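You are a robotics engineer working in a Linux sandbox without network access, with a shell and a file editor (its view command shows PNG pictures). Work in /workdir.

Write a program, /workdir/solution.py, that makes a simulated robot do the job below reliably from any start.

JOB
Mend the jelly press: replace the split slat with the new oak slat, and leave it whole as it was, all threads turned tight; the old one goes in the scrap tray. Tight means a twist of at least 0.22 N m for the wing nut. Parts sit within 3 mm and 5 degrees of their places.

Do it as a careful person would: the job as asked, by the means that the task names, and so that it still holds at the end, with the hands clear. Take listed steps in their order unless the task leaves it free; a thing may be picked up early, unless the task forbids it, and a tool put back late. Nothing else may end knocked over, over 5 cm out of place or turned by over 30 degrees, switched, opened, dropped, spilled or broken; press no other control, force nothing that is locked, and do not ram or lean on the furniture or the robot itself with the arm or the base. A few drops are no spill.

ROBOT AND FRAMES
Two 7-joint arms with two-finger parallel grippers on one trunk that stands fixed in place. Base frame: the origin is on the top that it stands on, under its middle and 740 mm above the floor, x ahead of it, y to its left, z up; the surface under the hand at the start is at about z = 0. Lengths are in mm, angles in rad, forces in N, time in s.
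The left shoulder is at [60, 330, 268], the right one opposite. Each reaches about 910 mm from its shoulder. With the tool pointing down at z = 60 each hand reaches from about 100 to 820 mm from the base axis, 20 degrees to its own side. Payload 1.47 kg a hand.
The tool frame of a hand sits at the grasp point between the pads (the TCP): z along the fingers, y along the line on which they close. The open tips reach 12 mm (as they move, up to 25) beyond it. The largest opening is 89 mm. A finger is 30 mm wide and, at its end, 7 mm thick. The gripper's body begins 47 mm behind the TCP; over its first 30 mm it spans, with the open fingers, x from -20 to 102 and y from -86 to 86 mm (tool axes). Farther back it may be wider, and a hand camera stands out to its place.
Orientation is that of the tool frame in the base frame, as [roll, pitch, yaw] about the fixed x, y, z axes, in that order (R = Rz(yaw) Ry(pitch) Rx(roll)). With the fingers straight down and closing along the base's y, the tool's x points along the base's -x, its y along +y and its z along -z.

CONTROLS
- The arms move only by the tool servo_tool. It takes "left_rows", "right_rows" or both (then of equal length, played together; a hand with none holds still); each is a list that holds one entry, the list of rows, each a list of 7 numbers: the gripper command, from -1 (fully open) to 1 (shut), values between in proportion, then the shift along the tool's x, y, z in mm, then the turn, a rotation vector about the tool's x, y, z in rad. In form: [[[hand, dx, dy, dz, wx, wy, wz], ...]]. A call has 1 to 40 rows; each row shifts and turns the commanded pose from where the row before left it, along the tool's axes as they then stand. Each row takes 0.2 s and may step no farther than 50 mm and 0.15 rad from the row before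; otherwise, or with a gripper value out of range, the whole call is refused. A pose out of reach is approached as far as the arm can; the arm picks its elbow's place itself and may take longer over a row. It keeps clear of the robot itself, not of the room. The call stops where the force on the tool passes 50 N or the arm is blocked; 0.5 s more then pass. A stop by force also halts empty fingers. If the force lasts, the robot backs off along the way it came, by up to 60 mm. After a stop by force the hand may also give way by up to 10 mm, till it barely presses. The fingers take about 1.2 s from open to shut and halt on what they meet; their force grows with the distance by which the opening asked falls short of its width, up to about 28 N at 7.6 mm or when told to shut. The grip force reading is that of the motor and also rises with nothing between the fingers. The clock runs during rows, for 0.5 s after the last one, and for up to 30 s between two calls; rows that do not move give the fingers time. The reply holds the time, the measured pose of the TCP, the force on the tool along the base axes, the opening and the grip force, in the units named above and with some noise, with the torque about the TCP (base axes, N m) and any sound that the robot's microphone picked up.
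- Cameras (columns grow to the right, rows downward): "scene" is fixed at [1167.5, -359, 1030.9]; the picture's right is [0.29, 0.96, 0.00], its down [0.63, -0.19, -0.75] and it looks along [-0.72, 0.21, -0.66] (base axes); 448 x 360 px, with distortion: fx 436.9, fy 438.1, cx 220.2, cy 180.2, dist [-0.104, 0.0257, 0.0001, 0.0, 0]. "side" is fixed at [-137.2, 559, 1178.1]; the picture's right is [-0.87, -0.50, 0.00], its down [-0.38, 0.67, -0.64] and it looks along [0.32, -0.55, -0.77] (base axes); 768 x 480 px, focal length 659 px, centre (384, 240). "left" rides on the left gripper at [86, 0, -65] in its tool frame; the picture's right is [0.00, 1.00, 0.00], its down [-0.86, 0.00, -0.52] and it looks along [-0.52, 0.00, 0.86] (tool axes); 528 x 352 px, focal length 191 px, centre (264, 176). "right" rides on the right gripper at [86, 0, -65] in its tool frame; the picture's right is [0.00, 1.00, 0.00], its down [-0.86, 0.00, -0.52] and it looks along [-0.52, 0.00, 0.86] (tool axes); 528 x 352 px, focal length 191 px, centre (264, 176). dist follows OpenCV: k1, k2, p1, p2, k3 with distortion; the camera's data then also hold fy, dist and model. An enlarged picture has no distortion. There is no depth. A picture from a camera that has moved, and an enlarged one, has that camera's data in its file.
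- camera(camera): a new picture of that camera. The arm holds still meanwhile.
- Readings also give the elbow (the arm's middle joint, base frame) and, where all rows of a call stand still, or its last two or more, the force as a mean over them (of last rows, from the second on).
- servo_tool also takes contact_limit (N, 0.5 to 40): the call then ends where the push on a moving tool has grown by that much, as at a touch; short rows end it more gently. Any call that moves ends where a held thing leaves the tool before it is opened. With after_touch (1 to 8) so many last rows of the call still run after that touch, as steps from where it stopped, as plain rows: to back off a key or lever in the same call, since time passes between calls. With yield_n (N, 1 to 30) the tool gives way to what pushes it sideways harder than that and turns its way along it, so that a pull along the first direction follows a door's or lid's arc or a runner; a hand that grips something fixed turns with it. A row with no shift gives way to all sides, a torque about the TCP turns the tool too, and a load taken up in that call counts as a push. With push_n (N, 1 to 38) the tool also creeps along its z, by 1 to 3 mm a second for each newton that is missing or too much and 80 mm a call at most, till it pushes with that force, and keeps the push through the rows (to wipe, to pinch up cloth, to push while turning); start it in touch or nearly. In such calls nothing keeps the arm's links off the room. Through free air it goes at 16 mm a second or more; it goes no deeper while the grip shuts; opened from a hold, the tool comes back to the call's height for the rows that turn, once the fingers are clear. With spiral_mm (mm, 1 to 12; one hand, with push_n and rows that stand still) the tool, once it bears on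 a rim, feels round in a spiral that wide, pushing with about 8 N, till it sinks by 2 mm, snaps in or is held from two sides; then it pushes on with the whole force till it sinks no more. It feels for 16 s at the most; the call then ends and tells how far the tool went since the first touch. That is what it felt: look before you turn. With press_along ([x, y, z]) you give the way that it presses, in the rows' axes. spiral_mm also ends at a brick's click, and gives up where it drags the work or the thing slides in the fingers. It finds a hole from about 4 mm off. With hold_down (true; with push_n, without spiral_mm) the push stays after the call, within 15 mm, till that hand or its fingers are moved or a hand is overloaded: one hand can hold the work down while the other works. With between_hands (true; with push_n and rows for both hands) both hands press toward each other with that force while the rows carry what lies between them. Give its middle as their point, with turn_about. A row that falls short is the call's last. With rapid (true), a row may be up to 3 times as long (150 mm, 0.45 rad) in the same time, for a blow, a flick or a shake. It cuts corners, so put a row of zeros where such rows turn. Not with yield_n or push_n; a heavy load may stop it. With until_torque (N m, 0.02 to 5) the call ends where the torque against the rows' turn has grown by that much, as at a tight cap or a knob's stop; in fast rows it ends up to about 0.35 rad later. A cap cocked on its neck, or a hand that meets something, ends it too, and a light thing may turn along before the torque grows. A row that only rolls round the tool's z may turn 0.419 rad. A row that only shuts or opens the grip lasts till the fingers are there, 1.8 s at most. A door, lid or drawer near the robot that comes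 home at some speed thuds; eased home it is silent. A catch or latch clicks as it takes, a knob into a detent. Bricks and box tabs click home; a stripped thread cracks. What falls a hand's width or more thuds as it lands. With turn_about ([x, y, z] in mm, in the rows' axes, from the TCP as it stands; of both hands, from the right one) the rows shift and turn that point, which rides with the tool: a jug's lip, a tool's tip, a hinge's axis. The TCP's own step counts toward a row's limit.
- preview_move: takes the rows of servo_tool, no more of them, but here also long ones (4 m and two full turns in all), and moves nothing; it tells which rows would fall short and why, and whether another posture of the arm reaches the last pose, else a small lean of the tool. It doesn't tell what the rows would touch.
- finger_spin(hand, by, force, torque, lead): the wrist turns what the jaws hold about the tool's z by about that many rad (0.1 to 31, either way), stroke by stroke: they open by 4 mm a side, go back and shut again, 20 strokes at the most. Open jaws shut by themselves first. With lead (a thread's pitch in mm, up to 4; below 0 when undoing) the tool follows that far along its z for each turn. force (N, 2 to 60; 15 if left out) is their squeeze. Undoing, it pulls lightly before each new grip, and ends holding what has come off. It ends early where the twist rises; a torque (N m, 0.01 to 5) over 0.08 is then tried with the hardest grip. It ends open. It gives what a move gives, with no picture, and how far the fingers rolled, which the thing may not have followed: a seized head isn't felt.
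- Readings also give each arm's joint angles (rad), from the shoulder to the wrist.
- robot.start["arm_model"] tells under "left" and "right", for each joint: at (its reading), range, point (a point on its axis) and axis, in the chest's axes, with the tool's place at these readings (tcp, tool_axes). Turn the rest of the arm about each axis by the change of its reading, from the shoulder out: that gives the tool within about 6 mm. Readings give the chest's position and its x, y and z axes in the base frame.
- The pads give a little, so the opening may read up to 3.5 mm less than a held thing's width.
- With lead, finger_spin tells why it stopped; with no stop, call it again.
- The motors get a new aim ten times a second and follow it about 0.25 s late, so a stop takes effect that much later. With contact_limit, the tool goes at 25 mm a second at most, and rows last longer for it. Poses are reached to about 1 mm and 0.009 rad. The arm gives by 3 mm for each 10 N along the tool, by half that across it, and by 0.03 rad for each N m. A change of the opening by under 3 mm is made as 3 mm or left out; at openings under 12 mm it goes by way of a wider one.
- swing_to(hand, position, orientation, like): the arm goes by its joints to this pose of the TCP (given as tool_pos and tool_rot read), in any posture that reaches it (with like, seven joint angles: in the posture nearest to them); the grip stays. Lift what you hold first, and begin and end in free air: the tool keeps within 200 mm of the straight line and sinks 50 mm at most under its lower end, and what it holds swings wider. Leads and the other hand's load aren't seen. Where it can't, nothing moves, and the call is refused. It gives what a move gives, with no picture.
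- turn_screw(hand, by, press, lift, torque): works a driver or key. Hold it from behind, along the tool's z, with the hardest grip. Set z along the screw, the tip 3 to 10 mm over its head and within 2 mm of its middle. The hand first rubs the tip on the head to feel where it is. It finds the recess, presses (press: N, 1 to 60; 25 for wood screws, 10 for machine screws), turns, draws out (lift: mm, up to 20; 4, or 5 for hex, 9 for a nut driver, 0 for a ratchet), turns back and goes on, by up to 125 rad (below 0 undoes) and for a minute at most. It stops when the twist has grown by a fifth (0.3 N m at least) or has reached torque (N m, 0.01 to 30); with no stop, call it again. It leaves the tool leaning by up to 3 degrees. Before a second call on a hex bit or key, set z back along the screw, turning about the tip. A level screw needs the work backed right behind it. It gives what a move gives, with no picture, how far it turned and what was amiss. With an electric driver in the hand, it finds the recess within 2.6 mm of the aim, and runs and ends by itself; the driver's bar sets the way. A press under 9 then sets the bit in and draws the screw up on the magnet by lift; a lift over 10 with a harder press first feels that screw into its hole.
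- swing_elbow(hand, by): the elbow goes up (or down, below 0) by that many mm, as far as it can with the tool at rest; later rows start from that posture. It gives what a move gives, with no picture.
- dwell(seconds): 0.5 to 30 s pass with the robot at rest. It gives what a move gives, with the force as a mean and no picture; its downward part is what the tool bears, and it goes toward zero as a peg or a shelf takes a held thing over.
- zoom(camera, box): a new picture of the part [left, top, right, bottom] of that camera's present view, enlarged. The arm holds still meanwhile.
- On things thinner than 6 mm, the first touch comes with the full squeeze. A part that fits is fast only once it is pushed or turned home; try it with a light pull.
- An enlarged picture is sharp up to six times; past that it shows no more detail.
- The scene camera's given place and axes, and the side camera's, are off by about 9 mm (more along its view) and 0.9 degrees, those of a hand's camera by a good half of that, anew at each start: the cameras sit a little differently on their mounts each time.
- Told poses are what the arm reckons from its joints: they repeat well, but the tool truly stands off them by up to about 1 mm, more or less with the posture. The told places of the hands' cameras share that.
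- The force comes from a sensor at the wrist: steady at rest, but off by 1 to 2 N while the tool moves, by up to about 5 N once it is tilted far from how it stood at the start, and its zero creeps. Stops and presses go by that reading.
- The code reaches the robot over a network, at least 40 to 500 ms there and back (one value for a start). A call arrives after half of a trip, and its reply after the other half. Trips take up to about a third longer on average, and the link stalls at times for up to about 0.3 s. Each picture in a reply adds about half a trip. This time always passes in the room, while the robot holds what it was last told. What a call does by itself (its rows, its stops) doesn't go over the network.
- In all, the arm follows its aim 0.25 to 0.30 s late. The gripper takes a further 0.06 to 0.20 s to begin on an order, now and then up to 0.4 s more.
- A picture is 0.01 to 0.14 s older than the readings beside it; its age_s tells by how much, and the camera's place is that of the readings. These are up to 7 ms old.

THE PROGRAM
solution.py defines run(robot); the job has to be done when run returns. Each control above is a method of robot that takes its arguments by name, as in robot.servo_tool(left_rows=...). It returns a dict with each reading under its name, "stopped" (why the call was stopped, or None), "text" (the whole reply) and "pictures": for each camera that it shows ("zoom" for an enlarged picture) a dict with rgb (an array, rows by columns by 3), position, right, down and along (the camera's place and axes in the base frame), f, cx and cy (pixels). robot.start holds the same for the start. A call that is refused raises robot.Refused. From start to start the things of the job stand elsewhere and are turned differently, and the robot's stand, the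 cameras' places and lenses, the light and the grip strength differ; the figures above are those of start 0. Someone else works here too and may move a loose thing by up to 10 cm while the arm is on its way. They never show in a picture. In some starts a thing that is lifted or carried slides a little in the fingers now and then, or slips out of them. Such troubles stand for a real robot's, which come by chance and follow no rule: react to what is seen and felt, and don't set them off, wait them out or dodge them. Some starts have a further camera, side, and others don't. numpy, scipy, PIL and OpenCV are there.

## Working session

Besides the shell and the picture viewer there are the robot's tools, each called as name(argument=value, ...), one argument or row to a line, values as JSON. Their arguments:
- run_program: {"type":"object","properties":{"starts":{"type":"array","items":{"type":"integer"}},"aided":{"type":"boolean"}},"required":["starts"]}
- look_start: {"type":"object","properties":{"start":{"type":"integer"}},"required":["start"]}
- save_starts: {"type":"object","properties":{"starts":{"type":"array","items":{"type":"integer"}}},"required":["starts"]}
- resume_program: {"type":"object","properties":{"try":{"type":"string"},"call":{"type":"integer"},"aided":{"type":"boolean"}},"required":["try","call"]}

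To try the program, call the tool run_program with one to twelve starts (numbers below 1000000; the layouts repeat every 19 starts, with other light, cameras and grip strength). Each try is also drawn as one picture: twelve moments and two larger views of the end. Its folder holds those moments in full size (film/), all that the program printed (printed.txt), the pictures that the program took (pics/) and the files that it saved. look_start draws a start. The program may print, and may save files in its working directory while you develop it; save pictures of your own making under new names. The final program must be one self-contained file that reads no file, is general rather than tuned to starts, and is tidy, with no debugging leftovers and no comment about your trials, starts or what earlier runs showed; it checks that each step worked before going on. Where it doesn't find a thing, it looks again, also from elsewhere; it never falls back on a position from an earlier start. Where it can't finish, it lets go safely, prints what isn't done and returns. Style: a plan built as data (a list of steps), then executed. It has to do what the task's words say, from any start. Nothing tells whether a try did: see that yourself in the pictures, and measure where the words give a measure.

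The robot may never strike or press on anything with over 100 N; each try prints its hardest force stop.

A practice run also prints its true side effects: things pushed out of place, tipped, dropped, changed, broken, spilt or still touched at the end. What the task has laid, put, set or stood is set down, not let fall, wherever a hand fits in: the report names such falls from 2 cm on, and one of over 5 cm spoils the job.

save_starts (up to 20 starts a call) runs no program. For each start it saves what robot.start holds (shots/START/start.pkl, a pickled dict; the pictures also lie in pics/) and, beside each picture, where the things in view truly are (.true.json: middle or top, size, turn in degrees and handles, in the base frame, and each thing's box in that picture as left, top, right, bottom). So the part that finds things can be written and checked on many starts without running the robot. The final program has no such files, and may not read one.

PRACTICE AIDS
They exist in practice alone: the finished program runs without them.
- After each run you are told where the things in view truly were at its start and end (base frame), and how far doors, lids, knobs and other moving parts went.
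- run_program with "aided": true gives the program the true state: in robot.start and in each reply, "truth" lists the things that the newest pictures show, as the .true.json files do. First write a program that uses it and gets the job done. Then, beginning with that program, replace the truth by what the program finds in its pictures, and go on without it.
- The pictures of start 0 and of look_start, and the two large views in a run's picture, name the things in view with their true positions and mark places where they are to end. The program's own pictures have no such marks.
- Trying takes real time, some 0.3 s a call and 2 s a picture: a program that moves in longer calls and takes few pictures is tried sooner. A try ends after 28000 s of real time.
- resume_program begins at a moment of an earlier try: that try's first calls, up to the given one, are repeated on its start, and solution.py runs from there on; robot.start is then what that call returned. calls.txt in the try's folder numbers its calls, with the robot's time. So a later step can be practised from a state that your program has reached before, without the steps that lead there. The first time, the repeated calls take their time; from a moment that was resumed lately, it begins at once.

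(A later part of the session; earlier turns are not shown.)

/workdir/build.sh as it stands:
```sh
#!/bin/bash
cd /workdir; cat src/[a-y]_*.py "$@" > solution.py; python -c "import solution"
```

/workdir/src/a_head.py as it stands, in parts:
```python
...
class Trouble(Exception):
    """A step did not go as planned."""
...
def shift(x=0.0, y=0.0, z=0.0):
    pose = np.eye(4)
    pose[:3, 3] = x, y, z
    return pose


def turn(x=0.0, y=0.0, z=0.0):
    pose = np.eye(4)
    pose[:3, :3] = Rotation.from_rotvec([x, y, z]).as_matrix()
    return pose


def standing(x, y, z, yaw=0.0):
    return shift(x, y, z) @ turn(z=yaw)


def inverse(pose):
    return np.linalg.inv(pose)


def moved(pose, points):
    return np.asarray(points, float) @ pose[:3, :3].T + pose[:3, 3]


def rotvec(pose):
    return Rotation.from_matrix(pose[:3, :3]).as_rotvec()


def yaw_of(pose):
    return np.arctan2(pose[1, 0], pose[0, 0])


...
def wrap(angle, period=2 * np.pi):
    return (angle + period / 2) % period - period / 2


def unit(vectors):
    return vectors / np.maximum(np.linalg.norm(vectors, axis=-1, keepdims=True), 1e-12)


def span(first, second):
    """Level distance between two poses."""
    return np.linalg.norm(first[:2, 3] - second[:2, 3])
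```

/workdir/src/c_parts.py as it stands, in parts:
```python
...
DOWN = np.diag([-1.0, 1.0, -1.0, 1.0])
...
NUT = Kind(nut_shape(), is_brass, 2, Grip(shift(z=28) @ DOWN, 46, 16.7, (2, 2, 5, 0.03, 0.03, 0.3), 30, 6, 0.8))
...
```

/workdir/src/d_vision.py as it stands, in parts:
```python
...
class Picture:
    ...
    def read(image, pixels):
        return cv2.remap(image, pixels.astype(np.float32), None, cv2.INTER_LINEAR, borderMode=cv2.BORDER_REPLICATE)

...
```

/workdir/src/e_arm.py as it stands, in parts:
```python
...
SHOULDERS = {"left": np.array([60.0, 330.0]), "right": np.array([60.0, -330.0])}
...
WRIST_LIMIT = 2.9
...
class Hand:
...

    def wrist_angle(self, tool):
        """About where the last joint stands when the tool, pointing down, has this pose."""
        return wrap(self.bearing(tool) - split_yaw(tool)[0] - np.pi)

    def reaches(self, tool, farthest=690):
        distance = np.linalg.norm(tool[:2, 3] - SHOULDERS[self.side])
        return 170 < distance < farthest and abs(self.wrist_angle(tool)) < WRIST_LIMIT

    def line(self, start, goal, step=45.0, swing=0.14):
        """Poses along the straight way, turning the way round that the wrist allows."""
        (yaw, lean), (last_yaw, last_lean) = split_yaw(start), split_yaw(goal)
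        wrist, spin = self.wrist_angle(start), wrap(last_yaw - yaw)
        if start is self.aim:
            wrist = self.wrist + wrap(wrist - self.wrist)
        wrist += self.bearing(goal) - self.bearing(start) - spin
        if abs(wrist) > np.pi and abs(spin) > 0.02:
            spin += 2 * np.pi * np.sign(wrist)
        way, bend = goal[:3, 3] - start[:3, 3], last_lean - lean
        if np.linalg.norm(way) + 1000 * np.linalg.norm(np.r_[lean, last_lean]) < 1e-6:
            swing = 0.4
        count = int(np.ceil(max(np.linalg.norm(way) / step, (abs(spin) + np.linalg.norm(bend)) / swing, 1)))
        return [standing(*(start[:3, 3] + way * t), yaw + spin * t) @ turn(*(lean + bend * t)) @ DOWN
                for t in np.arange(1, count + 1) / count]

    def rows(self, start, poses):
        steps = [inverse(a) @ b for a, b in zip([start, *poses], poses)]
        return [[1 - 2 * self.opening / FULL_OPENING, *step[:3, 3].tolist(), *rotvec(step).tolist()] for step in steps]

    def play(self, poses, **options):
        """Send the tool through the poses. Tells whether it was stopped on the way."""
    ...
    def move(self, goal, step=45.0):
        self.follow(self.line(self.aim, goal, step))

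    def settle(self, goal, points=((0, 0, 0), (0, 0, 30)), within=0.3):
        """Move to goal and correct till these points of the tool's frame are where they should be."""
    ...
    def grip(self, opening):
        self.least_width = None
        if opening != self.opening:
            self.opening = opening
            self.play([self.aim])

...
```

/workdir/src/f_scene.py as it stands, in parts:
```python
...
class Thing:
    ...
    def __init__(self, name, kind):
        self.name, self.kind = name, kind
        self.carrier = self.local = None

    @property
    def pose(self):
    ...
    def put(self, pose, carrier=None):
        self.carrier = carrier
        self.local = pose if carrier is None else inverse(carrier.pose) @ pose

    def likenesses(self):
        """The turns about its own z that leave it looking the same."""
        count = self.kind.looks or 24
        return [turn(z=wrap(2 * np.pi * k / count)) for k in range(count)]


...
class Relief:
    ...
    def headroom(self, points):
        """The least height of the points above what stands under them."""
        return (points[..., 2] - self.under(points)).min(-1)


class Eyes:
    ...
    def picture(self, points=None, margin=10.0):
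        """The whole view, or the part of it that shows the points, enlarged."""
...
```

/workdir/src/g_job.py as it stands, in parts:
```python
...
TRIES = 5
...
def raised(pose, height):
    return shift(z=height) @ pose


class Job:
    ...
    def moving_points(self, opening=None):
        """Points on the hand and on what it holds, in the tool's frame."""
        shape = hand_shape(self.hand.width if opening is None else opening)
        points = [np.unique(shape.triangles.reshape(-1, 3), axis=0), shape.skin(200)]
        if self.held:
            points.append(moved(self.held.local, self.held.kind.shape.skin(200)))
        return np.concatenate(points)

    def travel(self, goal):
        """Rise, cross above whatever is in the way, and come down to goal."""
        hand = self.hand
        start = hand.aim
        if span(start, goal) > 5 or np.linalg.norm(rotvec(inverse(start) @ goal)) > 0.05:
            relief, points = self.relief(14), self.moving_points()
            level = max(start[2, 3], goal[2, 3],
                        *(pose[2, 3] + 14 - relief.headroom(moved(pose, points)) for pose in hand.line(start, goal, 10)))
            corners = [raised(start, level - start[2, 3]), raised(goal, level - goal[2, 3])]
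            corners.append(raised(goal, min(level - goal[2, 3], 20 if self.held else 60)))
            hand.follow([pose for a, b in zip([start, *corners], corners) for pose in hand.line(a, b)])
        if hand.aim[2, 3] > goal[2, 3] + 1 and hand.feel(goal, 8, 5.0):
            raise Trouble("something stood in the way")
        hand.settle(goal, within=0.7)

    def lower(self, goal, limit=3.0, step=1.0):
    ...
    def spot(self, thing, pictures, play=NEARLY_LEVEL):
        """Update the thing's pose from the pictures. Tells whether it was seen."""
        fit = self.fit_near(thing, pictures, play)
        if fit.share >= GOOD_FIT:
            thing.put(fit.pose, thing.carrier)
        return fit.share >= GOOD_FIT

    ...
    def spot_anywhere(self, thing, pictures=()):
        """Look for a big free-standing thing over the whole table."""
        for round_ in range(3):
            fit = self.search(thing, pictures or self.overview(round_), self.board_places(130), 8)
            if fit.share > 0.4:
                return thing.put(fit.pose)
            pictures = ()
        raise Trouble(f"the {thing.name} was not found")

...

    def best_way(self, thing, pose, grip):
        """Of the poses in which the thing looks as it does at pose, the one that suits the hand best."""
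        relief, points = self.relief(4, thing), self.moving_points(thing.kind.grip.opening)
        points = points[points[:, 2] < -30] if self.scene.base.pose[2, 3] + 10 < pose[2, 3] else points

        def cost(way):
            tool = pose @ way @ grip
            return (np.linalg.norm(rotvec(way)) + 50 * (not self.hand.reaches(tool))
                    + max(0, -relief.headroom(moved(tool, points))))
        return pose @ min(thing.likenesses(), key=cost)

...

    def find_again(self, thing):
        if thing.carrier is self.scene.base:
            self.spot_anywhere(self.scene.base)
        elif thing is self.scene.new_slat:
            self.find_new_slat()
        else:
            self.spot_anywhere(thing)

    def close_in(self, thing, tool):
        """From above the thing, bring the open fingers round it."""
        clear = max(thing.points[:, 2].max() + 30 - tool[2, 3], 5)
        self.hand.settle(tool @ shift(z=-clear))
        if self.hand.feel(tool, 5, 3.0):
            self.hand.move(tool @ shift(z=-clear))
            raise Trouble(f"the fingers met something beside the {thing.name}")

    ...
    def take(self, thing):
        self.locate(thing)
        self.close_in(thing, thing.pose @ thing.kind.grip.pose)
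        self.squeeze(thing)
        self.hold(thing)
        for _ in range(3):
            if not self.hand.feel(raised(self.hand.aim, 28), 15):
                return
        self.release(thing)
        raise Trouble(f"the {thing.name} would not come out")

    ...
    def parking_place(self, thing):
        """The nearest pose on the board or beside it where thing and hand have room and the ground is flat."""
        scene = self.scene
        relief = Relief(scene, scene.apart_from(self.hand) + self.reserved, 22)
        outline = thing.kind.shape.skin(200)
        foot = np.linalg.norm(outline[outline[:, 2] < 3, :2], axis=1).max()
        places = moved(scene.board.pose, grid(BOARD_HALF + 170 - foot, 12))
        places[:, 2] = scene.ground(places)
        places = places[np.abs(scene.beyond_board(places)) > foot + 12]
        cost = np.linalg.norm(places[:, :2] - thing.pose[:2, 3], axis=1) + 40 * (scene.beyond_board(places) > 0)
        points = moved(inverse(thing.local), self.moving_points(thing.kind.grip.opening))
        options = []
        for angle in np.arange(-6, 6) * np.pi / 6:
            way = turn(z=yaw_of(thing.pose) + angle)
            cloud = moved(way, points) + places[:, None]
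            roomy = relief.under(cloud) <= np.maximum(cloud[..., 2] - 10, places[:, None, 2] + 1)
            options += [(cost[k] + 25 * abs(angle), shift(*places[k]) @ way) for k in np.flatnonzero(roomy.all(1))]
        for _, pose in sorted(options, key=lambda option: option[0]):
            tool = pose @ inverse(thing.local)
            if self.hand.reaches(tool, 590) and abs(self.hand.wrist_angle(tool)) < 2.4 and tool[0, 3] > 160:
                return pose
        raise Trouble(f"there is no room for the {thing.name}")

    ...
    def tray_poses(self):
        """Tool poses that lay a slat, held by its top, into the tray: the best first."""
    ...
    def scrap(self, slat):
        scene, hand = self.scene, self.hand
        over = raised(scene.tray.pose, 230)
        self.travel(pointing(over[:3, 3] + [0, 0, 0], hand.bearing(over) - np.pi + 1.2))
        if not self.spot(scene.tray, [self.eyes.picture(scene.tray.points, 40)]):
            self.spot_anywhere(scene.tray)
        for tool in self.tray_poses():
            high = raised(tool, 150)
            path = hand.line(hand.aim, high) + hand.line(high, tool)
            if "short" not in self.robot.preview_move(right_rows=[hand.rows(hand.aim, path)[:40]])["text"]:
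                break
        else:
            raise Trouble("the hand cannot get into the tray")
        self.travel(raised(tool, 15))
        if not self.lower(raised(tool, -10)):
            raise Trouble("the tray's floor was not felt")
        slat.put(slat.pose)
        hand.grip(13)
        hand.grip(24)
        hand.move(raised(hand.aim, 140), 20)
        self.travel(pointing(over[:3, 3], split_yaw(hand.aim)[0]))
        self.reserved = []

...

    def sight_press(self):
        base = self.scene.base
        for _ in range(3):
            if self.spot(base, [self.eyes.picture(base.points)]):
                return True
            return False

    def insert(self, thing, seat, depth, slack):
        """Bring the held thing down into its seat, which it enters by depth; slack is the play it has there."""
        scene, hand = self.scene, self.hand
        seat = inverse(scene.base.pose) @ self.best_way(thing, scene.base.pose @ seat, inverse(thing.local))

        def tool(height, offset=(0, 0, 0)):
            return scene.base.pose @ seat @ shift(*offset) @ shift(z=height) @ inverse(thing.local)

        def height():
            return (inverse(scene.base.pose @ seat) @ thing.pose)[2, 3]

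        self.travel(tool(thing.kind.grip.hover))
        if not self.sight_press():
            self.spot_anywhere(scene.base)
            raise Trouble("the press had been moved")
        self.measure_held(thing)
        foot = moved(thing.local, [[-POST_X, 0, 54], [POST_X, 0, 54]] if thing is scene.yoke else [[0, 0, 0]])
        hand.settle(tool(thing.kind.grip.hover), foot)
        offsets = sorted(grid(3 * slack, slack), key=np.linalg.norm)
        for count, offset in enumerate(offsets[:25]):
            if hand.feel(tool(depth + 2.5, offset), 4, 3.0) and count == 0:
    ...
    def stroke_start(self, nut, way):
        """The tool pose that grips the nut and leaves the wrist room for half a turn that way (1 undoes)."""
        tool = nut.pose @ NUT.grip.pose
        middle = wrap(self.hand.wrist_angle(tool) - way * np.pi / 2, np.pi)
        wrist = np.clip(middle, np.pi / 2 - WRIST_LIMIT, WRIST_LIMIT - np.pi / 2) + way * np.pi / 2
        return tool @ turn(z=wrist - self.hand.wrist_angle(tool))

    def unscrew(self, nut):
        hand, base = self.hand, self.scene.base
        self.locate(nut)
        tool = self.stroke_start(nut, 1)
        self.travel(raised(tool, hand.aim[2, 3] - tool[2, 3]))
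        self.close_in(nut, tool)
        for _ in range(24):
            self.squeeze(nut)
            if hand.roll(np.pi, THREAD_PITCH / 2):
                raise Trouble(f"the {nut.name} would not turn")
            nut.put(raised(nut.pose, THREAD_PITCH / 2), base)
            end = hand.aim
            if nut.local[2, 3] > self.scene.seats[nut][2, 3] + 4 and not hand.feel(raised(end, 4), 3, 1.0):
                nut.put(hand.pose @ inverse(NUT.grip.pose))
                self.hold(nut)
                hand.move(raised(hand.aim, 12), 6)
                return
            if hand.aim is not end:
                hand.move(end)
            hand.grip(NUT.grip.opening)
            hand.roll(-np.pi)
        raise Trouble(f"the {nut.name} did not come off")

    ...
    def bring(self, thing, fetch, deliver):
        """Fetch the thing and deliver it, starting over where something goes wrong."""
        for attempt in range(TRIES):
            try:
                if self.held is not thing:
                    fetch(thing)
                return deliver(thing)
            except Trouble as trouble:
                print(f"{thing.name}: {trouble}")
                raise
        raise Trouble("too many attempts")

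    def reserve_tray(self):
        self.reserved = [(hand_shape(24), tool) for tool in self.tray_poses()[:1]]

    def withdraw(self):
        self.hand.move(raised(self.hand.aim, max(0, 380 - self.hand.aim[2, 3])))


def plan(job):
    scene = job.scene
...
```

```bash
cd /workdir && python - <<'E'
s=open('src/e_arm.py').read()
old=s[s.index("        way, bend = goal[:3, 3]"):s.index("    def rows(self")]
new='''        way, bend = goal[:3, 3] - start[:3, 3], last_lean - lean
        if np.linalg.norm(way) + 1000 * np.linalg.norm(np.r_[lean, last_lean]) < 1e-6:
            swing = 0.4
        count = int(np.ceil(max(np.linalg.norm(way) / step, (abs(spin) + np.linalg.norm(bend)) / swing, 1)))
        poses = []
        for t in np.arange(1, count + 1) / count:
            pose = standing(*(start[:3, 3] + way * t), yaw + spin * t) @ turn(*(lean + bend * t)) @ DOWN
            shortfall = min(self.distance(start), self.distance(goal), 260) - self.distance(pose)
            poses.append(shift(*max(shortfall, 0) * unit(pose[:2, 3] - SHOULDERS[self.side])) @ pose)
        return poses

'''
s=s.replace(old,new)
s=s.replace('"""Poses along the straight way, turning the way round that the wrist allows."""','"""Poses along the straight way, but round the shoulder, turning the way that the wrist allows."""')
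s=s.replace('''        distance = np.linalg.norm(tool[:2, 3] - SHOULDERS[self.side])
        return 170 < distance < farthest and abs(self.wrist_angle(tool)) < WRIST_LIMIT
''','''        return nearest < self.distance(tool) < farthest and abs(self.wrist_angle(tool)) < WRIST_LIMIT

    def can_follow(self, goals):
        """Whether the arm could go from where it is through these poses."""
        poses = [pose for a, b in zip([self.aim, *goals], goals) for pose in self.line(a, b, 150, 0.45)]
        return "short" not in self.robot.preview_move(**{f"{self.side}_rows": [self.rows(self.aim, poses)]})["text"]
''').replace('def reaches(self, tool, farthest=690):','def reaches(self, tool, nearest=150, farthest=690):')
s=s.replace('''    def wrist_angle(self, tool):''','''    def distance(self, tool):
        return np.linalg.norm(tool[:2, 3] - SHOULDERS[self.side])

    def wrist_angle(self, tool):''')
s=s.replace("step=45.0","step=42.0")
open('src/e_arm.py','w').write(s)

s=open('src/f_scene.py').read()
s=s.replace('''        self.carrier = self.local = None
''','''        self.carrier = self.local = None
        self.grasp = kind.grip and kind.grip.pose
''')
s=s.replace('''    def likenesses(self):''','''    def update(self, pose):
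        """Take over a measured pose, turned as nearly as before as the thing's looks allow."""
        if self.local is not None:
            pose = min((pose @ way for way in self.likenesses()), key=lambda p: np.linalg.norm(rotvec(inverse(self.pose) @ p)))
        self.put(pose, self.carrier)

    def likenesses(self):''')
open('src/f_scene.py','w').write(s)

s=open('src/g_job.py').read()
s=s.replace("            thing.put(fit.pose, thing.carrier)\n        return fit.share","            thing.update(fit.pose)\n        return fit.share")
s=s.replace("return thing.put(fit.pose)","return thing.update(fit.pose)")
s=s.replace("pose[2, 3] + 14 - relief","pose[2, 3] + 20 - relief")
s=s.replace("        hand.settle(goal, within=0.7)\n","        hand.move(goal)\n")
old=s[s.index("    def best_way("):s.index("    def find_again(")]
new='''    def best_way(self, thing, pose, grasp):
        """The least turn that leaves the thing at pose looking the same and gives the hand room to grasp it."""
        relief, points = self.relief(4, thing), self.moving_points(thing.kind.grip.opening)
        points = points[points[:, 2] < -30] if self.scene.base.pose[2, 3] + 10 < pose[2, 3] else points

        def cost(way):
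            tool = pose @ way @ grasp
            return (np.linalg.norm(rotvec(way)) + 50 * (not self.hand.reaches(tool))
                    + max(0, -relief.headroom(moved(tool, points))))
        return min(thing.likenesses(), key=cost)

    def locate(self, thing):
        """Bring the open hand over the thing and see exactly how it stands."""
        self.hand.grip(thing.kind.grip.opening)
        for _ in range(TRIES):
            thing.grasp = self.best_way(thing, thing.pose, thing.grasp) @ thing.grasp
            tool = thing.pose @ thing.grasp
            self.travel(raised(tool, thing.points[:, 2].max() + 50 - tool[2, 3]))
            expected = thing.pose
            if not self.spot(thing, [self.eyes.picture(thing.points)]):
                self.find_again(thing)
            elif span(expected, thing.pose) < 4 and abs(wrap(yaw_of(expected) - yaw_of(thing.pose))) < 0.5:
                return
        raise Trouble(f"the {thing.name} was not found")

'''
s=s.replace(old,new)
s=s.replace("self.hand.settle(tool @ shift(z=-clear))","self.hand.settle(tool @ shift(z=-clear), within=0.7)")
s=s.replace("self.close_in(thing, thing.pose @ thing.kind.grip.pose)","self.close_in(thing, thing.pose @ thing.grasp)")
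s=s.replace("self.hand.reaches(tool, 590)","self.hand.reaches(tool, 270, 590)")
old=s[s.index("        for tool in self.tray_poses():"):s.index("        self.travel(raised(tool, 15))")]
new='''        tool = next((tool for tool in self.tray_poses() if hand.can_follow([raised(tool, 150), raised(tool, -10)])), None)
        if tool is None:
            raise Trouble("the hand cannot get into the tray")
'''
s=s.replace(old,new)
old=s[s.index("    def sight_press("):s.index("    def insert(")]
s=s.replace(old,"")
s=s.replace("if not self.sight_press():","if not self.spot(scene.base, [self.eyes.picture(scene.base.points)]):")
s=s.replace("seat = inverse(scene.base.pose) @ self.best_way(thing, scene.base.pose @ seat, inverse(thing.local))","seat = seat @ self.best_way(thing, scene.base.pose @ seat, inverse(thing.local))")
s=s.replace("tool = nut.pose @ NUT.grip.pose\n","tool = nut.pose @ nut.grasp\n")
s=s.replace("nut.put(hand.pose @ inverse(NUT.grip.pose))","nut.put(hand.pose @ inverse(nut.grasp))")
old=s[s.index("                print(f\"{thing.name}: {trouble}\")"):s.index("    def reserve_tray")]
new='''                print(f"{thing.name}: {trouble}")
                if isinstance(trouble, Dropped):
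                    thing.put(thing.pose)
                    self.withdraw()
                    self.eyes.picture()
                    raise
                if attempt:
                    raise

'''
s=s.replace(old,new)
s=s.replace("self.hand.move(raised(self.hand.aim, max(0, 380 - self.hand.aim[2, 3])))\n\n\ndef plan","self.hand.play(self.hand.line(self.hand.aim, raised(self.hand.aim, max(0, 330 - self.hand.aim[2, 3]))))\n\n\ndef plan")
open('src/g_job.py','w').write(s)
E
./build.sh dev/z_debug.py
```

```text
(no output)
```

run_program(
  starts=[0,1,2,3,6,7,10,16],
  aided=true,
)

```text
start 0: the program ran to its end; ended at 549 s after 256 calls; force stops 0; side effects: jp hoop is still touched; picture: runs/020_start0/film.png
truly, at the start (base frame, mm): jelly press base middle [295.0, 53.0, 109.0], turned -115.0 degrees; oak slat middle [253.0, -267.0, 52.0], turned -89.0 degrees; oak slat middle [249.0, 44.0, 68.0], turned -79.0 degrees; oak slat middle [289.0, 7.0, 68.0], turned -7.0 degrees; oak slat middle [317.0, 12.0, 68.0], turned 29.0 degrees; oak slat middle [336.0, 33.0, 68.0], turned 65.0 degrees; oak slat middle [340.0, 61.0, 68.0], turned 101.0 degrees; oak slat middle [326.0, 86.0, 68.0], turned 137.0 degrees; oak slat middle [301.0, 98.0, 68.0], turned 173.0 degrees; oak slat middle [273.0, 93.0, 68.0], turned -151.0 degrees; cage hoop middle [295.0, 53.0, 104.0], turned -115.0 degrees; filling collar middle [295.0, 53.0, 123.0], turned -115.0 degrees; press yoke middle [295.0, 53.0, 183.0], turned -115.0 degrees; wing nut middle [332.0, 131.0, 202.0], turned -115.0 degrees; wing nut middle [257.0, -26.0, 202.0], turned -115.0 degrees; split slat middle [253.0, 72.0, 68.0], turned -115.0 degrees
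truly, at the end (base frame, mm): jelly press base middle [296.0, 54.0, 109.0], turned -115.0 degrees; oak slat middle [253.0, -267.0, 52.0], turned -89.0 degrees; oak slat middle [250.0, 46.0, 68.0], turned -79.0 degrees; oak slat middle [264.0, 21.0, 68.0], turned -43.0 degrees; oak slat middle [290.0, 9.0, 68.0], turned -7.0 degrees; oak slat middle [318.0, 14.0, 68.0], turned 29.0 degrees; oak slat middle [337.0, 35.0, 68.0], turned 65.0 degrees; oak slat middle [341.0, 63.0, 68.0], turned 101.0 degrees; oak slat middle [327.0, 88.0, 68.0], turned 137.0 degrees; oak slat middle [302.0, 100.0, 68.0], turned 172.0 degrees; oak slat middle [274.0, 95.0, 68.0], turned -151.0 degrees; cage hoop middle [296.0, 55.0, 308.0], turned -114.0 degrees; filling collar middle [209.0, -522.0, 18.0], turned 5.0 degrees; press yoke middle [238.0, -112.0, 70.0], turned 5.0 degrees; wing nut middle [281.0, 210.0, 23.0], turned -125.0 degrees; wing nut middle [384.0, -71.0, 23.0], turned 52.0 degrees
hoop: there is no room for the hoop
hoop: there is no room for the hoop
Stopped: there is no room for the hoop. Not done: take off the hoop; find the split slat; lay the split slat in the scrap tray; put in the new slat; put the hoop back; put the collar back; put the yoke back; start the second wing nut; tighten the second wing nut; start the first wing nut; tighten the first wing nut

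start 1: the program ran to its end; ended at 1154 s after 703 calls; force stops 0; side effects: none; picture: runs/020_start1/film.png
truly, at the start (base frame, mm): jelly press base middle [375.0, -82.0, 109.0], turned -113.0 degrees; oak slat middle [311.0, -332.0, 52.0], turned -89.0 degrees; oak slat middle [331.0, -92.0, 68.0], turned -77.0 degrees; oak slat middle [345.0, -117.0, 68.0], turned -41.0 degrees; oak slat middle [371.0, -128.0, 68.0], turned -5.0 degrees; oak slat middle [399.0, -122.0, 68.0], turned 31.0 degrees; oak slat middle [418.0, -100.0, 68.0], turned 67.0 degrees; oak slat middle [420.0, -72.0, 68.0], turned 103.0 degrees; oak slat middle [406.0, -47.0, 68.0], turned 139.0 degrees; oak slat middle [379.0, -36.0, 68.0], turned 175.0 degrees; oak slat middle [352.0, -43.0, 68.0], turned -149.0 degrees; cage hoop middle [375.0, -82.0, 104.0], turned -113.0 degrees; filling collar middle [375.0, -82.0, 123.0], turned -113.0 degrees; press yoke middle [375.0, -82.0, 183.0], turned -113.0 degrees; wing nut middle [410.0, -2.0, 202.0], turned -113.0 degrees; wing nut middle [341.0, -162.0, 202.0], turned -113.0 degrees
truly, at the end (base frame, mm): jelly press base middle [376.0, -82.0, 109.0], turned -113.0 degrees; oak slat middle [334.0, -63.0, 68.0], turned -113.0 degrees; oak slat middle [331.0, -92.0, 68.0], turned -77.0 degrees; oak slat middle [372.0, -128.0, 68.0], turned -5.0 degrees; oak slat middle [400.0, -121.0, 68.0], turned 31.0 degrees; oak slat middle [418.0, -100.0, 68.0], turned 67.0 degrees; oak slat middle [421.0, -72.0, 68.0], turned 103.0 degrees; oak slat middle [407.0, -47.0, 68.0], turned 139.0 degrees; oak slat middle [381.0, -36.0, 68.0], turned 175.0 degrees; oak slat middle [353.0, -42.0, 68.0], turned -149.0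 degrees; cage hoop middle [376.0, -82.0, 104.0], turned -112.0 degrees; filling collar middle [376.0, -82.0, 123.0], turned -112.0 degrees; press yoke middle [377.0, -82.0, 183.0], turned -113.0 degrees; wing nut middle [411.0, -2.0, 202.0], turned 100.0 degrees; wing nut middle [342.0, -162.0, 202.0], turned 90.0 degrees; split slat middle [428.0, -320.0, 27.0], turned -152.0 degrees

start 2: the program ran to its end; ended at 492 s after 250 calls; force stops 0; side effects: jp hoop is still touched; picture: runs/020_start2/film.png
truly, at the start (base frame, mm): jelly press base middle [289.0, -9.0, 109.0], turned -111.0 degrees; oak slat middle [196.0, -220.0, 52.0], turned -94.0 degrees; oak slat middle [245.0, -21.0, 68.0], turned -75.0 degrees; oak slat middle [286.0, -55.0, 68.0], turned -3.0 degrees; oak slat middle [314.0, -48.0, 68.0], turned 33.0 degrees; oak slat middle [332.0, -26.0, 68.0], turned 69.0 degrees; oak slat middle [334.0, 3.0, 68.0], turned 105.0 degrees; oak slat middle [318.0, 26.0, 68.0], turned 141.0 degrees; oak slat middle [292.0, 37.0, 68.0], turned 177.0 degrees; oak slat middle [264.0, 30.0, 68.0], turned -147.0 degrees; cage hoop middle [289.0, -9.0, 104.0], turned -111.0 degrees; filling collar middle [289.0, -9.0, 123.0], turned -111.0 degrees; press yoke middle [289.0, -9.0, 183.0], turned -111.0 degrees; wing nut middle [321.0, 72.0, 202.0], turned -111.0 degrees; wing nut middle [257.0, -90.0, 202.0], turned -111.0 degrees; split slat middle [246.0, 8.0, 68.0], turned -111.0 degrees
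truly, at the end (base frame, mm): jelly press base middle [289.0, -10.0, 109.0], turned -111.0 degrees; oak slat middle [196.0, -220.0, 52.0], turned -94.0 degrees; oak slat middle [245.0, -22.0, 68.0], turned -75.0 degrees; oak slat middle [260.0, -46.0, 68.0], turned -39.0 degrees; oak slat middle [287.0, -56.0, 68.0], turned -3.0 degrees; oak slat middle [314.0, -49.0, 68.0], turned 33.0 degrees; oak slat middle [332.0, -27.0, 68.0], turned 69.0 degrees; oak slat middle [334.0, 1.0, 68.0], turned 105.0 degrees; oak slat middle [318.0, 25.0, 68.0], turned 141.0 degrees; oak slat middle [292.0, 35.0, 68.0], turned 177.0 degrees; oak slat middle [264.0, 28.0, 68.0], turned -147.0 degrees; cage hoop middle [290.0, -11.0, 309.0], turned -111.0 degrees; filling collar middle [349.0, -451.0, 18.0], turned 39.0 degrees; press yoke middle [243.0, 135.0, 70.0], turned -111.0 degrees; wing nut middle [329.0, 164.0, 23.0], turned 52.0 degrees; wing nut middle [180.0, 91.0, 23.0], turned 86.0 degrees
hoop: there is no room for the hoop
hoop: there is no room for the hoop
Stopped: there is no room for the hoop. Not done: take off the hoop; find the split slat; lay the split slat in the scrap tray; put in the new slat; put the hoop back; put the collar back; put the yoke back; start the second wing nut; tighten the second wing nut; start the first wing nut; tighten the first wing nut

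start 3: the program ran to its end; ended at 438 s after 218 calls; force stops 0; side effects: jp collar is still touched; picture: runs/020_start3/film.png
truly, at the start (base frame, mm): jelly press base middle [278.0, 91.0, 109.0], turned -72.0 degrees; oak slat middle [207.0, -158.0, 52.0], turned -90.0 degrees; oak slat middle [250.0, 54.0, 68.0], turned -36.0 degrees; oak slat middle [277.0, 45.0, 68.0], turned 0.0 degrees; oak slat middle [305.0, 54.0, 68.0], turned 36.0 degrees; oak slat middle [321.0, 77.0, 68.0], turned 72.0 degrees; oak slat middle [322.0, 105.0, 68.0], turned 108.0 degrees; oak slat middle [305.0, 128.0, 68.0], turned 144.0 degrees; oak slat middle [278.0, 137.0, 68.0], turned 180.0 degrees; oak slat middle [234.0, 106.0, 68.0], turned -108.0 degrees; cage hoop middle [278.0, 91.0, 104.0], turned -72.0 degrees; filling collar middle [278.0, 91.0, 123.0], turned -72.0 degrees; press yoke middle [278.0, 91.0, 183.0], turned -72.0 degrees; wing nut middle [252.0, 174.0, 202.0], turned -72.0 degrees; wing nut middle [304.0, 8.0, 202.0], turned -72.0 degrees; split slat middle [234.0, 77.0, 68.0], turned -72.0 degrees
truly, at the end (base frame, mm): jelly press base middle [278.0, 90.0, 109.0], turned -72.0 degrees; oak slat middle [207.0, -158.0, 52.0], turned -90.0 degrees; oak slat middle [251.0, 53.0, 68.0], turned -36.0 degrees; oak slat middle [278.0, 44.0, 68.0], turned 0.0 degrees; oak slat middle [305.0, 52.0, 68.0], turned 36.0 degrees; oak slat middle [322.0, 75.0, 68.0], turned 72.0 degrees; oak slat middle [322.0, 104.0, 68.0], turned 108.0 degrees; oak slat middle [305.0, 127.0, 68.0], turned 144.0 degrees; oak slat middle [278.0, 136.0, 68.0], turned 180.0 degrees; oak slat middle [251.0, 127.0, 68.0], turned -144.0 degrees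; oak slat middle [234.0, 104.0, 68.0], turned -108.0 degrees; cage hoop middle [278.0, 90.0, 105.0], turned -72.0 degrees; filling collar middle [277.0, 90.0, 307.0], turned -73.0 degrees; press yoke middle [339.0, -89.0, 70.0], turned -103.0 degrees; wing nut middle [170.0, -19.0, 23.0], turned -85.0 degrees; wing nut middle [265.0, -90.0, 23.0], turned 113.0 degrees
collar: there is no room for the collar
collar: there is no room for the collar
Stopped: there is no room for the collar. Not done: take off the collar; take off the hoop; find the split slat; lay the split slat in the scrap tray; put in the new slat; put the hoop back; put the collar back; put the yoke back; start the second wing nut; tighten the second wing nut; start the first wing nut; tighten the first wing nut

start 6: the program ran to its end; ended at 497 s after 228 calls; force stops 0; side effects: jp hoop is still touched; picture: runs/020_start6/film.png
truly, at the start (base frame, mm): jelly press base middle [237.0, -73.0, 109.0], turned -87.0 degrees; oak slat middle [205.0, -235.0, 52.0], turned -90.0 degrees; oak slat middle [225.0, -117.0, 68.0], turned -15.0 degrees; oak slat middle [253.0, -116.0, 68.0], turned 21.0 degrees; oak slat middle [275.0, -98.0, 68.0], turned 57.0 degrees; oak slat middle [283.0, -70.0, 68.0], turned 93.0 degrees; oak slat middle [273.0, -44.0, 68.0], turned 129.0 degrees; oak slat middle [221.0, -30.0, 68.0], turned -159.0 degrees; oak slat middle [198.0, -47.0, 68.0], turned -123.0 degrees; cage hoop middle [237.0, -73.0, 104.0], turned -87.0 degrees; filling collar middle [237.0, -73.0, 123.0], turned -87.0 degrees; press yoke middle [237.0, -73.0, 183.0], turned -87.0 degrees; wing nut middle [233.0, 14.0, 202.0], turned -87.0 degrees; wing nut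 middle [241.0, -159.0, 202.0], turned -87.0 degrees; split slat middle [191.0, -75.0, 68.0], turned -87.0 degrees; scrap tray inside top [317.0, -297.0, 16.0], turned -90.0 degrees
truly, at the end (base frame, mm): jelly press base middle [237.0, -74.0, 109.0], turned -87.0 degrees; oak slat middle [205.0, -235.0, 52.0], turned -90.0 degrees; oak slat middle [201.0, -103.0, 68.0], turned -51.0 degrees; oak slat middle [225.0, -119.0, 68.0], turned -15.0 degrees; oak slat middle [253.0, -117.0, 68.0], turned 21.0 degrees; oak slat middle [275.0, -99.0, 68.0], turned 57.0 degrees; oak slat middle [283.0, -72.0, 68.0], turned 93.0 degrees; oak slat middle [273.0, -45.0, 68.0], turned 129.0 degrees; oak slat middle [249.0, -30.0, 68.0], turned 165.0 degrees; oak slat middle [220.0, -31.0, 68.0], turned -159.0 degrees; oak slat middle [198.0, -49.0, 68.0], turned -123.0 degrees; cage hoop middle [237.0, -73.0, 308.0], turned -88.0 degrees; filling collar middle [192.0, 192.0, 30.0], turned -27.0 degrees; press yoke middle [324.0, 60.0, 70.0], turned -87.0 degrees; wing nut middle [229.0, 108.0, 23.0], turned -82.0 degrees; wing nut middle [348.0, -180.0, 23.0], turned 74.0 degrees
hoop: there is no room for the hoop
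hoop: there is no room for the hoop
Stopped: there is no room for the hoop. Not done: take off the hoop; find the split slat; lay the split slat in the scrap tray; put in the new slat; put the hoop back; put the collar back; put the yoke back; start the second wing nut; tighten the second wing nut; start the first wing nut; tighten the first wing nut

start 7: the program ran to its end; ended at 1066 s after 530 calls; force stops 0; side effects: none; picture: runs/020_start7/film.png
truly, at the start (base frame, mm): jelly press base middle [371.0, 90.0, 109.0], turned -77.0 degrees; oak slat middle [274.0, -224.0, 52.0], turned -96.0 degrees; oak slat middle [341.0, 56.0, 68.0], turned -41.0 degrees; oak slat middle [367.0, 45.0, 68.0], turned -5.0 degrees; oak slat middle [395.0, 51.0, 68.0], turned 31.0 degrees; oak slat middle [414.0, 72.0, 68.0], turned 67.0 degrees; oak slat middle [416.0, 101.0, 68.0], turned 103.0 degrees; oak slat middle [402.0, 125.0, 68.0], turned 139.0 degrees; oak slat middle [375.0, 136.0, 68.0], turned 175.0 degrees; oak slat middle [348.0, 130.0, 68.0], turned -149.0 degrees; oak slat middle [329.0, 108.0, 68.0], turned -113.0 degrees; cage hoop middle [371.0, 90.0, 104.0], turned -77.0 degrees; filling collar middle [371.0, 90.0, 123.0], turned -77.0 degrees; press yoke middle [371.0, 90.0, 183.0], turned -77.0 degrees; wing nut middle [352.0, 175.0, 202.0], turned -77.0 degrees; wing nut middle [391.0, 6.0, 202.0], turned -77.0 degrees
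truly, at the end (base frame, mm): jelly press base middle [372.0, 92.0, 109.0], turned -77.0 degrees; oak slat middle [328.0, 82.0, 68.0], turned 103.0 degrees; oak slat middle [342.0, 58.0, 68.0], turned -41.0 degrees; oak slat middle [368.0, 46.0, 68.0], turned -5.0 degrees; oak slat middle [396.0, 53.0, 68.0], turned 31.0 degrees; oak slat middle [415.0, 74.0, 68.0], turned 67.0 degrees; oak slat middle [417.0, 102.0, 68.0], turned 103.0 degrees; oak slat middle [402.0, 127.0, 68.0], turned 139.0 degrees; oak slat middle [376.0, 138.0, 68.0], turned 175.0 degrees; oak slat middle [349.0, 132.0, 68.0], turned -149.0 degrees; oak slat middle [330.0, 110.0, 68.0], turned -113.0 degrees; cage hoop middle [373.0, 93.0, 104.0], turned -77.0 degrees; filling collar middle [373.0, 92.0, 123.0], turned -77.0 degrees; press yoke middle [373.0, 93.0, 183.0], turned -77.0 degrees; wing nut middle [185.0, 169.0, 11.0], turned -97.0 degrees; wing nut middle [392.0, 7.0, 202.0], turned -40.0 degrees
Stopped: the fingers missed the second wing nut. Not done: tighten the second wing nut; start the first wing nut; tighten the first wing nut

start 10: the program ran to its end; ended at 1228 s after 647 calls; force stops 0; side effects: none; picture: runs/020_start10/film.png
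truly, at the start (base frame, mm): jelly press base middle [228.0, -81.0, 109.0], turned -65.0 degrees; oak slat middle [222.0, -375.0, 52.0], turned -87.0 degrees; oak slat middle [205.0, -121.0, 68.0], turned -29.0 degrees; oak slat middle [233.0, -126.0, 68.0], turned 7.0 degrees; oak slat middle [259.0, -115.0, 68.0], turned 43.0 degrees; oak slat middle [273.0, -90.0, 68.0], turned 79.0 degrees; oak slat middle [270.0, -62.0, 68.0], turned 115.0 degrees; oak slat middle [251.0, -41.0, 68.0], turned 151.0 degrees; oak slat middle [223.0, -35.0, 68.0], turned -173.0 degrees; oak slat middle [197.0, -47.0, 68.0], turned -137.0 degrees; oak slat middle [183.0, -72.0, 68.0], turned -101.0 degrees; cage hoop middle [228.0, -81.0, 104.0], turned -65.0 degrees; filling collar middle [228.0, -81.0, 123.0], turned -65.0 degrees; press yoke middle [228.0, -81.0, 183.0], turned -65.0 degrees; wing nut middle [192.0, -2.0, 202.0], turned -65.0 degrees; wing nut middle [264.0, -160.0, 202.0], turned -65.0 degrees
truly, at the end (base frame, mm): jelly press base middle [230.0, -82.0, 109.0], turned -66.0 degrees; oak slat middle [188.0, -101.0, 68.0], turned -66.0 degrees; oak slat middle [261.0, -116.0, 68.0], turned 42.0 degrees; oak slat middle [275.0, -91.0, 68.0], turned 78.0 degrees; oak slat middle [272.0, -63.0, 68.0], turned 114.0 degrees; oak slat middle [252.0, -42.0, 68.0], turned 150.0 degrees; oak slat middle [225.0, -36.0, 68.0], turned -174.0 degrees; oak slat middle [199.0, -48.0, 68.0], turned -138.0 degrees; oak slat middle [185.0, -72.0, 68.0], turned -102.0 degrees; cage hoop middle [230.0, -81.0, 104.0], turned -66.0 degrees; filling collar middle [230.0, -82.0, 123.0], turned -66.0 degrees; press yoke middle [230.0, -81.0, 183.0], turned -66.0 degrees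; wing nut middle [194.0, -2.0, 202.0], turned 153.0 degrees; wing nut middle [265.0, -161.0, 202.0], turned 94.0 degrees; split slat middle [333.0, -350.0, 27.0], turned 55.0 degrees; scrap tray inside top [332.0, -352.0, 16.0], turned 126.0 degrees
Stopped: the fingers missed the first wing nut. Not done: tighten the first wing nut

start 16: the program ran to its end; ended at 844 s after 477 calls; force stops 0; side effects: none; picture: runs/020_start16/film.png
truly, at the start (base frame, mm): jelly press base middle [391.0, -127.0, 109.0], turned -101.0 degrees; oak slat middle [328.0, -351.0, 52.0], turned -90.0 degrees; oak slat middle [350.0, -146.0, 68.0], turned -65.0 degrees; oak slat middle [369.0, -167.0, 68.0], turned -29.0 degrees; oak slat middle [397.0, -172.0, 68.0], turned 7.0 degrees; oak slat middle [423.0, -161.0, 68.0], turned 43.0 degrees; oak slat middle [436.0, -136.0, 68.0], turned 79.0 degrees; oak slat middle [433.0, -107.0, 68.0], turned 115.0 degrees; oak slat middle [414.0, -87.0, 68.0], turned 151.0 degrees; oak slat middle [386.0, -81.0, 68.0], turned -173.0 degrees; oak slat middle [360.0, -93.0, 68.0], turned -137.0 degrees; cage hoop middle [391.0, -127.0, 104.0], turned -101.0 degrees; filling collar middle [391.0, -127.0, 123.0], turned -101.0 degrees; press yoke middle [391.0, -127.0, 183.0], turned -101.0 degrees; wing nut middle [408.0, -41.0, 202.0], turned -101.0 degrees; wing nut middle [374.0, -212.0, 202.0], turned -101.0 degrees
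truly, at the end (base frame, mm): jelly press base middle [392.0, -128.0, 109.0], turned -101.0 degrees; oak slat middle [347.0, -119.0, 68.0], turned 79.0 degrees; oak slat middle [350.0, -147.0, 68.0], turned -65.0 degrees; oak slat middle [370.0, -168.0, 68.0], turned -29.0 degrees; oak slat middle [397.0, -173.0, 68.0], turned 7.0 degrees; oak slat middle [423.0, -161.0, 68.0], turned 43.0 degrees; oak slat middle [437.0, -137.0, 68.0], turned 79.0 degrees; oak slat middle [433.0, -109.0, 68.0], turned 115.0 degrees; oak slat middle [414.0, -87.0, 68.0], turned 151.0 degrees; oak slat middle [386.0, -82.0, 68.0], turned -173.0 degrees; oak slat middle [360.0, -94.0, 68.0], turned -137.0 degrees; cage hoop middle [392.0, -128.0, 104.0], turned -102.0 degrees; filling collar middle [393.0, -129.0, 123.0], turned -100.0 degrees; press yoke middle [391.0, -127.0, 183.0], turned -101.0 degrees; wing nut middle [407.0, 51.0, 23.0], turned -100.0 degrees; wing nut middle [375.0, -213.0, 203.0], turned -59.0 degrees
split slat: something stood in the way
Stopped: the fingers missed the second wing nut. Not done: tighten the second wing nut; start the first wing nut; tighten the first wing nut
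```

```bash
cd /workdir; cat > dev/steps.sh <<'E'
#!/bin/bash
# steps.sh RUN FROM [TO]
to=${3:-$(( $2 + 1 ))}
sed -n "/STEP $2 /,/STEP $to /p" /workdir/runs/$1/log.txt | sed -e 's/stopped in row \([0-9]*\) (right hand): /STOP\1 /; s/the force on the tool changed.*/touch/; s/{.contact_limit.: \([0-9.]*\)}/cl\1/; s/  */ /g; s/, /,/g' | cut -c1-${W:-150}
E
chmod +x dev/steps.sh; dev/steps.sh 020_start7 14 16 | grep -v TRUE | tail -42; dev/steps.sh 020_start1 15 | tail -22
```

```text
 490 t986 n1 g-0.03 [391.9 7.8 225.8] J7 1.50 F [-0.1,-0.2,0.0] Tz -0.01 w 46.4 
 491 t989 n8 g-0.03 [392.1 7.7 226.8] J7 -1.65 F [-0.2,-0.3,-0.4] Tz -0.01 w 46.4 
 492 t990 n2 g-0.03 [391.8 7.8 226.6] J7 -1.64 F [-0.5,-0.4,-0.2] Tz -0.01 w 46.4 
 493 t992 n1 g1.00 [391.5 7.5 226.5] J7 -1.64 F [-2.0,-2.2,0.2] Tz -0.01 w 16.3 
 494 t996 n16 g1.00 [391.3 7.5 225.7] J7 1.50 F [-0.4,-0.5,-0.3] Tz -0.02 w 16.3 {'until_torque': 0.15} 
 495 t998 n1 g-0.03 [391.3 7.5 225.6] J7 1.50 F [-0.5,-0.5,-0.6] Tz -0.01 w 46.0 
 496 t1000 n8 g-0.03 [391.4 7.5 226.2] J7 -1.65 F [-0.8,-0.4,-0.3] Tz -0.01 w 46.0 
 497 t1002 n2 g-0.03 [391.6 7.3 226.2] J7 -1.65 F [-0.5,-0.4,-0.4] Tz -0.01 w 46.0 
 498 t1003 n1 g1.00 [391.5 7.2 226.1] J7 -1.65 F [-0.6,-0.8,-0.5] Tz -0.01 w 16.3 
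 499 t1008 n16 g1.00 [391.2 7.5 225.5] J7 1.49 F [0.1,-0.2,-0.2] Tz -0.04 w 16.3 {'until_torque': 0.15} 
 500 t1011 n1 g-0.03 [391.7 8. 226. ] J7 1.49 F [-0.3,-0.5,0.0] Tz -0.01 w 46.0 
 501 t1014 n8 g-0.03 [391.4 7.4 225.9] J7 -1.65 F [-0.3,0.0,0.3] Tz -0.01 w 46.0 
 502 t1015 n2 g-0.03 [391.5 7.9 225.8] J7 -1.64 F [-0.3,-0.2,-0.1] Tz -0.01 w 46.0 
 503 t1016 n1 g1.00 [391.2 7.6 225.7] J7 -1.64 F [-1.9,-1.5,-0.3] Tz -0.01 w 16.0 
 504 t1021 n16 g1.00 [391.6 7.3 225.1] J7 1.50 F [0.4,0.1,-2.2] Tz -0.04 w 16.0 {'until_torque': 0.15} 
 505 t1024 n1 g-0.03 [391.9 7.5 226. ] J7 1.50 F [-0.2,-0.3,-0.6] Tz -0.01 w 46.0 
 506 t1026 n8 g-0.03 [391.9 7.7 225.9] J7 -1.65 F [-0.5,-0.4,0.4] Tz -0.01 w 46.0 
 507 t1028 n2 g-0.03 [391.9 7.7 225.9] J7 -1.64 F [-0.4,-0.3,-0.3] Tz -0.01 w 46.0 
 508 t1030 n1 g1.00 [391.5 7.3 225.8] J7 -1.64 F [-2.0,-1.8,-0.1] Tz -0.01 w 16.0 
 509 t1034 n16 g1.00 [391.2 7.4 225.5] J7 1.51 F [0.3,0.9,-2.2] Tz -0.05 w 16.0 {'until_torque': 0.15} 
 510 t1037 n1 g-0.03 [391.9 7.9 225.9] J7 1.51 F [-0.4,-0.4,-0.5] Tz -0.01 w 46.0 
 511 t1039 n8 g-0.03 [392.1 7.7 225.9] J7 -1.65 F [-0.4,0.0,-0.1] Tz -0.02 w 46.0 
 512 t1040 n2 g-0.03 [392. 7.7 225.8] J7 -1.65 F [-0.3,-0.5,-0.2] Tz -0.01 w 46.0 
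 513 t1042 n1 g1.00 [391.7 7.4 226.1] J7 -1.65 F [-2.3,-2.5,0.5] Tz -0.03 w 16.0 
 514 t1044 n16 g1.00 [391.7 7.2 229.2] J7 -1.35 F [-0.4,-0.5,0.1] Tz -0.12 w 5.1 {'until_torque': 0.15} STOP3 the torque grew by the amount asked; the
 515 t1045 n2 g1.00 [391.7 7.2 229.2] J7 -1.35 F [-0.3,0.1,-0.2] Tz -0.08 w 5.1 
 516 t1046 n1 g1.00 [391.7 7.2 229.2] J7 -1.30 F [-0.2,-0.7,-0.1] Tz 0.18 w 5.1 
 517 t1048 n2 g1.00 [391.7 7.2 229.2] J7 -1.30 F [-0.2,-0.8,0.1] Tz 0.14 w 5.1 
 518 t1049 n1 g1.00 [391.7 7.2 229.2] J7 -1.24 F [-0.6,-0.7,0.0] Tz 0.18 w 5.1 
 519 t1050 n2 g1.00 [391.7 7.2 229.2] J7 -1.24 F [-0.4,-0.5,-0.2] Tz 0.13 w 5.1 
 520 t1051 n1 g1.00 [391.6 7.2 229.3] J7 -1.18 F [-0.2,-0.7,-0.4] Tz 0.21 w 5.1 
 521 t1052 n2 g1.00 [391.6 7.2 229.3] J7 -1.18 F [-0.5,-0.3,-0.2] Tz 0.23 w 5.1 
 522 t1054 n1 g1.00 [391.6 7.2 229.3] J7 -1.13 F [-0.1,-0.6,-0.3] Tz 0.41 w 5.1 
 523 t1055 n2 g1.00 [391.6 7.2 229.3] J7 -1.12 F [-0.8,0.1,0.2] Tz 0.36 w 5.1 
 524 t1056 n2 g1.00 [391.6 7.2 229.3] J7 -1.12 F [-0.5,-0.6,-0.2] Tz 0.18 w 5.1 
 525 t1058 n1 g-0.03 [391.6 7.2 229.2] J7 -1.11 F [-0.3,-0.3,-0.2] Tz -0.01 w 46.0 
 526 t1059 n2 g-0.03 [391.6 7.2 229.1] J7 -1.65 F [-0.4,-0.3,-0.4] Tz -0.01 w 46.0 
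 527 t1061 n2 g-0.03 [391.6 7.2 229.1] J7 -1.64 F [-0.5,-0.3,-0.5] Tz -0.01 w 46.0 
 528 t1062 n1 g1.00 [391.9 7. 229.1] J7 -1.64 F [0.8,-1.1,-0.3] Tz -0.05 w 5.1 
 529 t1064 n1 g-0.03 [391.9 7. 229.1] J7 -1.64 F [-0.4,-0.4,-0.5] Tz -0.01 w 46.0 
 530 t1066 n3 g-0.03 [391.4 6.8 329.4] J7 -1.66 F [-0.3,-0.4,-0.9] Tz -0.01 w 46.0 
 530 === END
 506 t876 n1 g-0.03 [ 342. -161.5 225.2] J7 1.56 F [-0.5,0.6,0.1] Tz 0.0 w 45.6 
 507 t878 n8 g-0.03 [ 342.5 -161.1 225.6] J7 -1.27 F [-0.1,0.8,-0.1] Tz 0.0 w 45.6 
 508 t879 n2 g-0.03 [ 342.8 -161.4 225.8] J7 -1.27 F [-0.1,0.8,0.0] Tz 0.0 w 45.6 
 509 t881 n1 g1.00 [ 341.9 -161.5 225.8] J7 -1.27 F [-2.4,0.2,0.0] Tz 0.05 w 15.2 
 510 t882 n16 g1.00 [ 342. -161.6 225.8] J7 -1.06 F [-1.1,0.4,0.1] Tz -0.18 w 15.2 {'until_torque': 0.15} STOP3 the torque grew by the amount asked; t
 511 t883 n2 g1.00 [ 342. -161.6 225.8] J7 -1.06 F [-0.3,0.1,-0.2] Tz -0.11 w 15.2 
 512 t884 n1 g1.00 [ 342. -161.6 225.8] J7 -1.01 F [0.0,0.4,0.1] Tz 0.29 w 15.2 
 513 t885 n2 g1.00 [ 342. -161.6 225.8] J7 -1.01 F [-0.2,0.6,0.1] Tz 0.16 w 15.2 
 514 t886 n1 g1.00 [ 342. -161.6 225.8] J7 -0.96 F [0.0,0.5,0.1] Tz 0.34 w 15.2 
 515 t887 n2 g1.00 [ 341.9 -161.6 225.8] J7 -0.95 F [-0.4,0.2,0.3] Tz 0.19 w 15.2 
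 516 t887 n1 g1.00 [ 341.9 -161.6 225.8] J7 -0.91 F [-0.4,-0.5,0.6] Tz 0.37 w 15.2 
 517 t888 n2 g1.00 [ 341.9 -161.6 225.8] J7 -0.90 F [-0.6,-0.1,0.3] Tz 0.2 w 15.2 
 518 t889 n1 g1.00 [ 341.9 -161.6 225.8] J7 -0.85 F [0.4,0.7,0.1] Tz 0.5 w 15.6 
 519 t890 n2 g1.00 [ 341.9 -161.6 225.8] J7 -0.85 F [0.3,0.5,-0.1] Tz 0.22 w 15.6 
 520 t891 n1 g1.00 [ 341.9 -161.6 225.8] J7 -0.80 F [-0.1,0.3,0.5] Tz 0.56 w 15.6 
 521 t892 n2 g1.00 [ 341.9 -161.6 225.8] J7 -0.80 F [-0.2,0.5,0.1] Tz 0.52 w 15.6 
 522 t893 n2 g1.00 [ 341.9 -161.6 225.8] J7 -0.79 F [-0.3,0.4,0.4] Tz 0.35 w 15.6 
 523 t894 n1 g0.51 [ 341.9 -161.6 225.7] J7 -0.79 F [-0.2,0.6,-0.2] Tz 0.0 w 21.6 
 524 t895 n1 g-0.03 [ 341.9 -161.6 225.7] J7 -0.79 F [-0.1,0.6,-0.2] Tz 0.0 w 45.6 
 525 t897 n3 g-0.03 [ 341.7 -161.3 255.5] J7 -0.78 F [0.0,0.7,-0.1] Tz 0.0 w 45.6 
 525 TRUE wing nut (342.0,-162.0,202.0) 90.0 0
 525 === STEP 16 start the first wing nut
```

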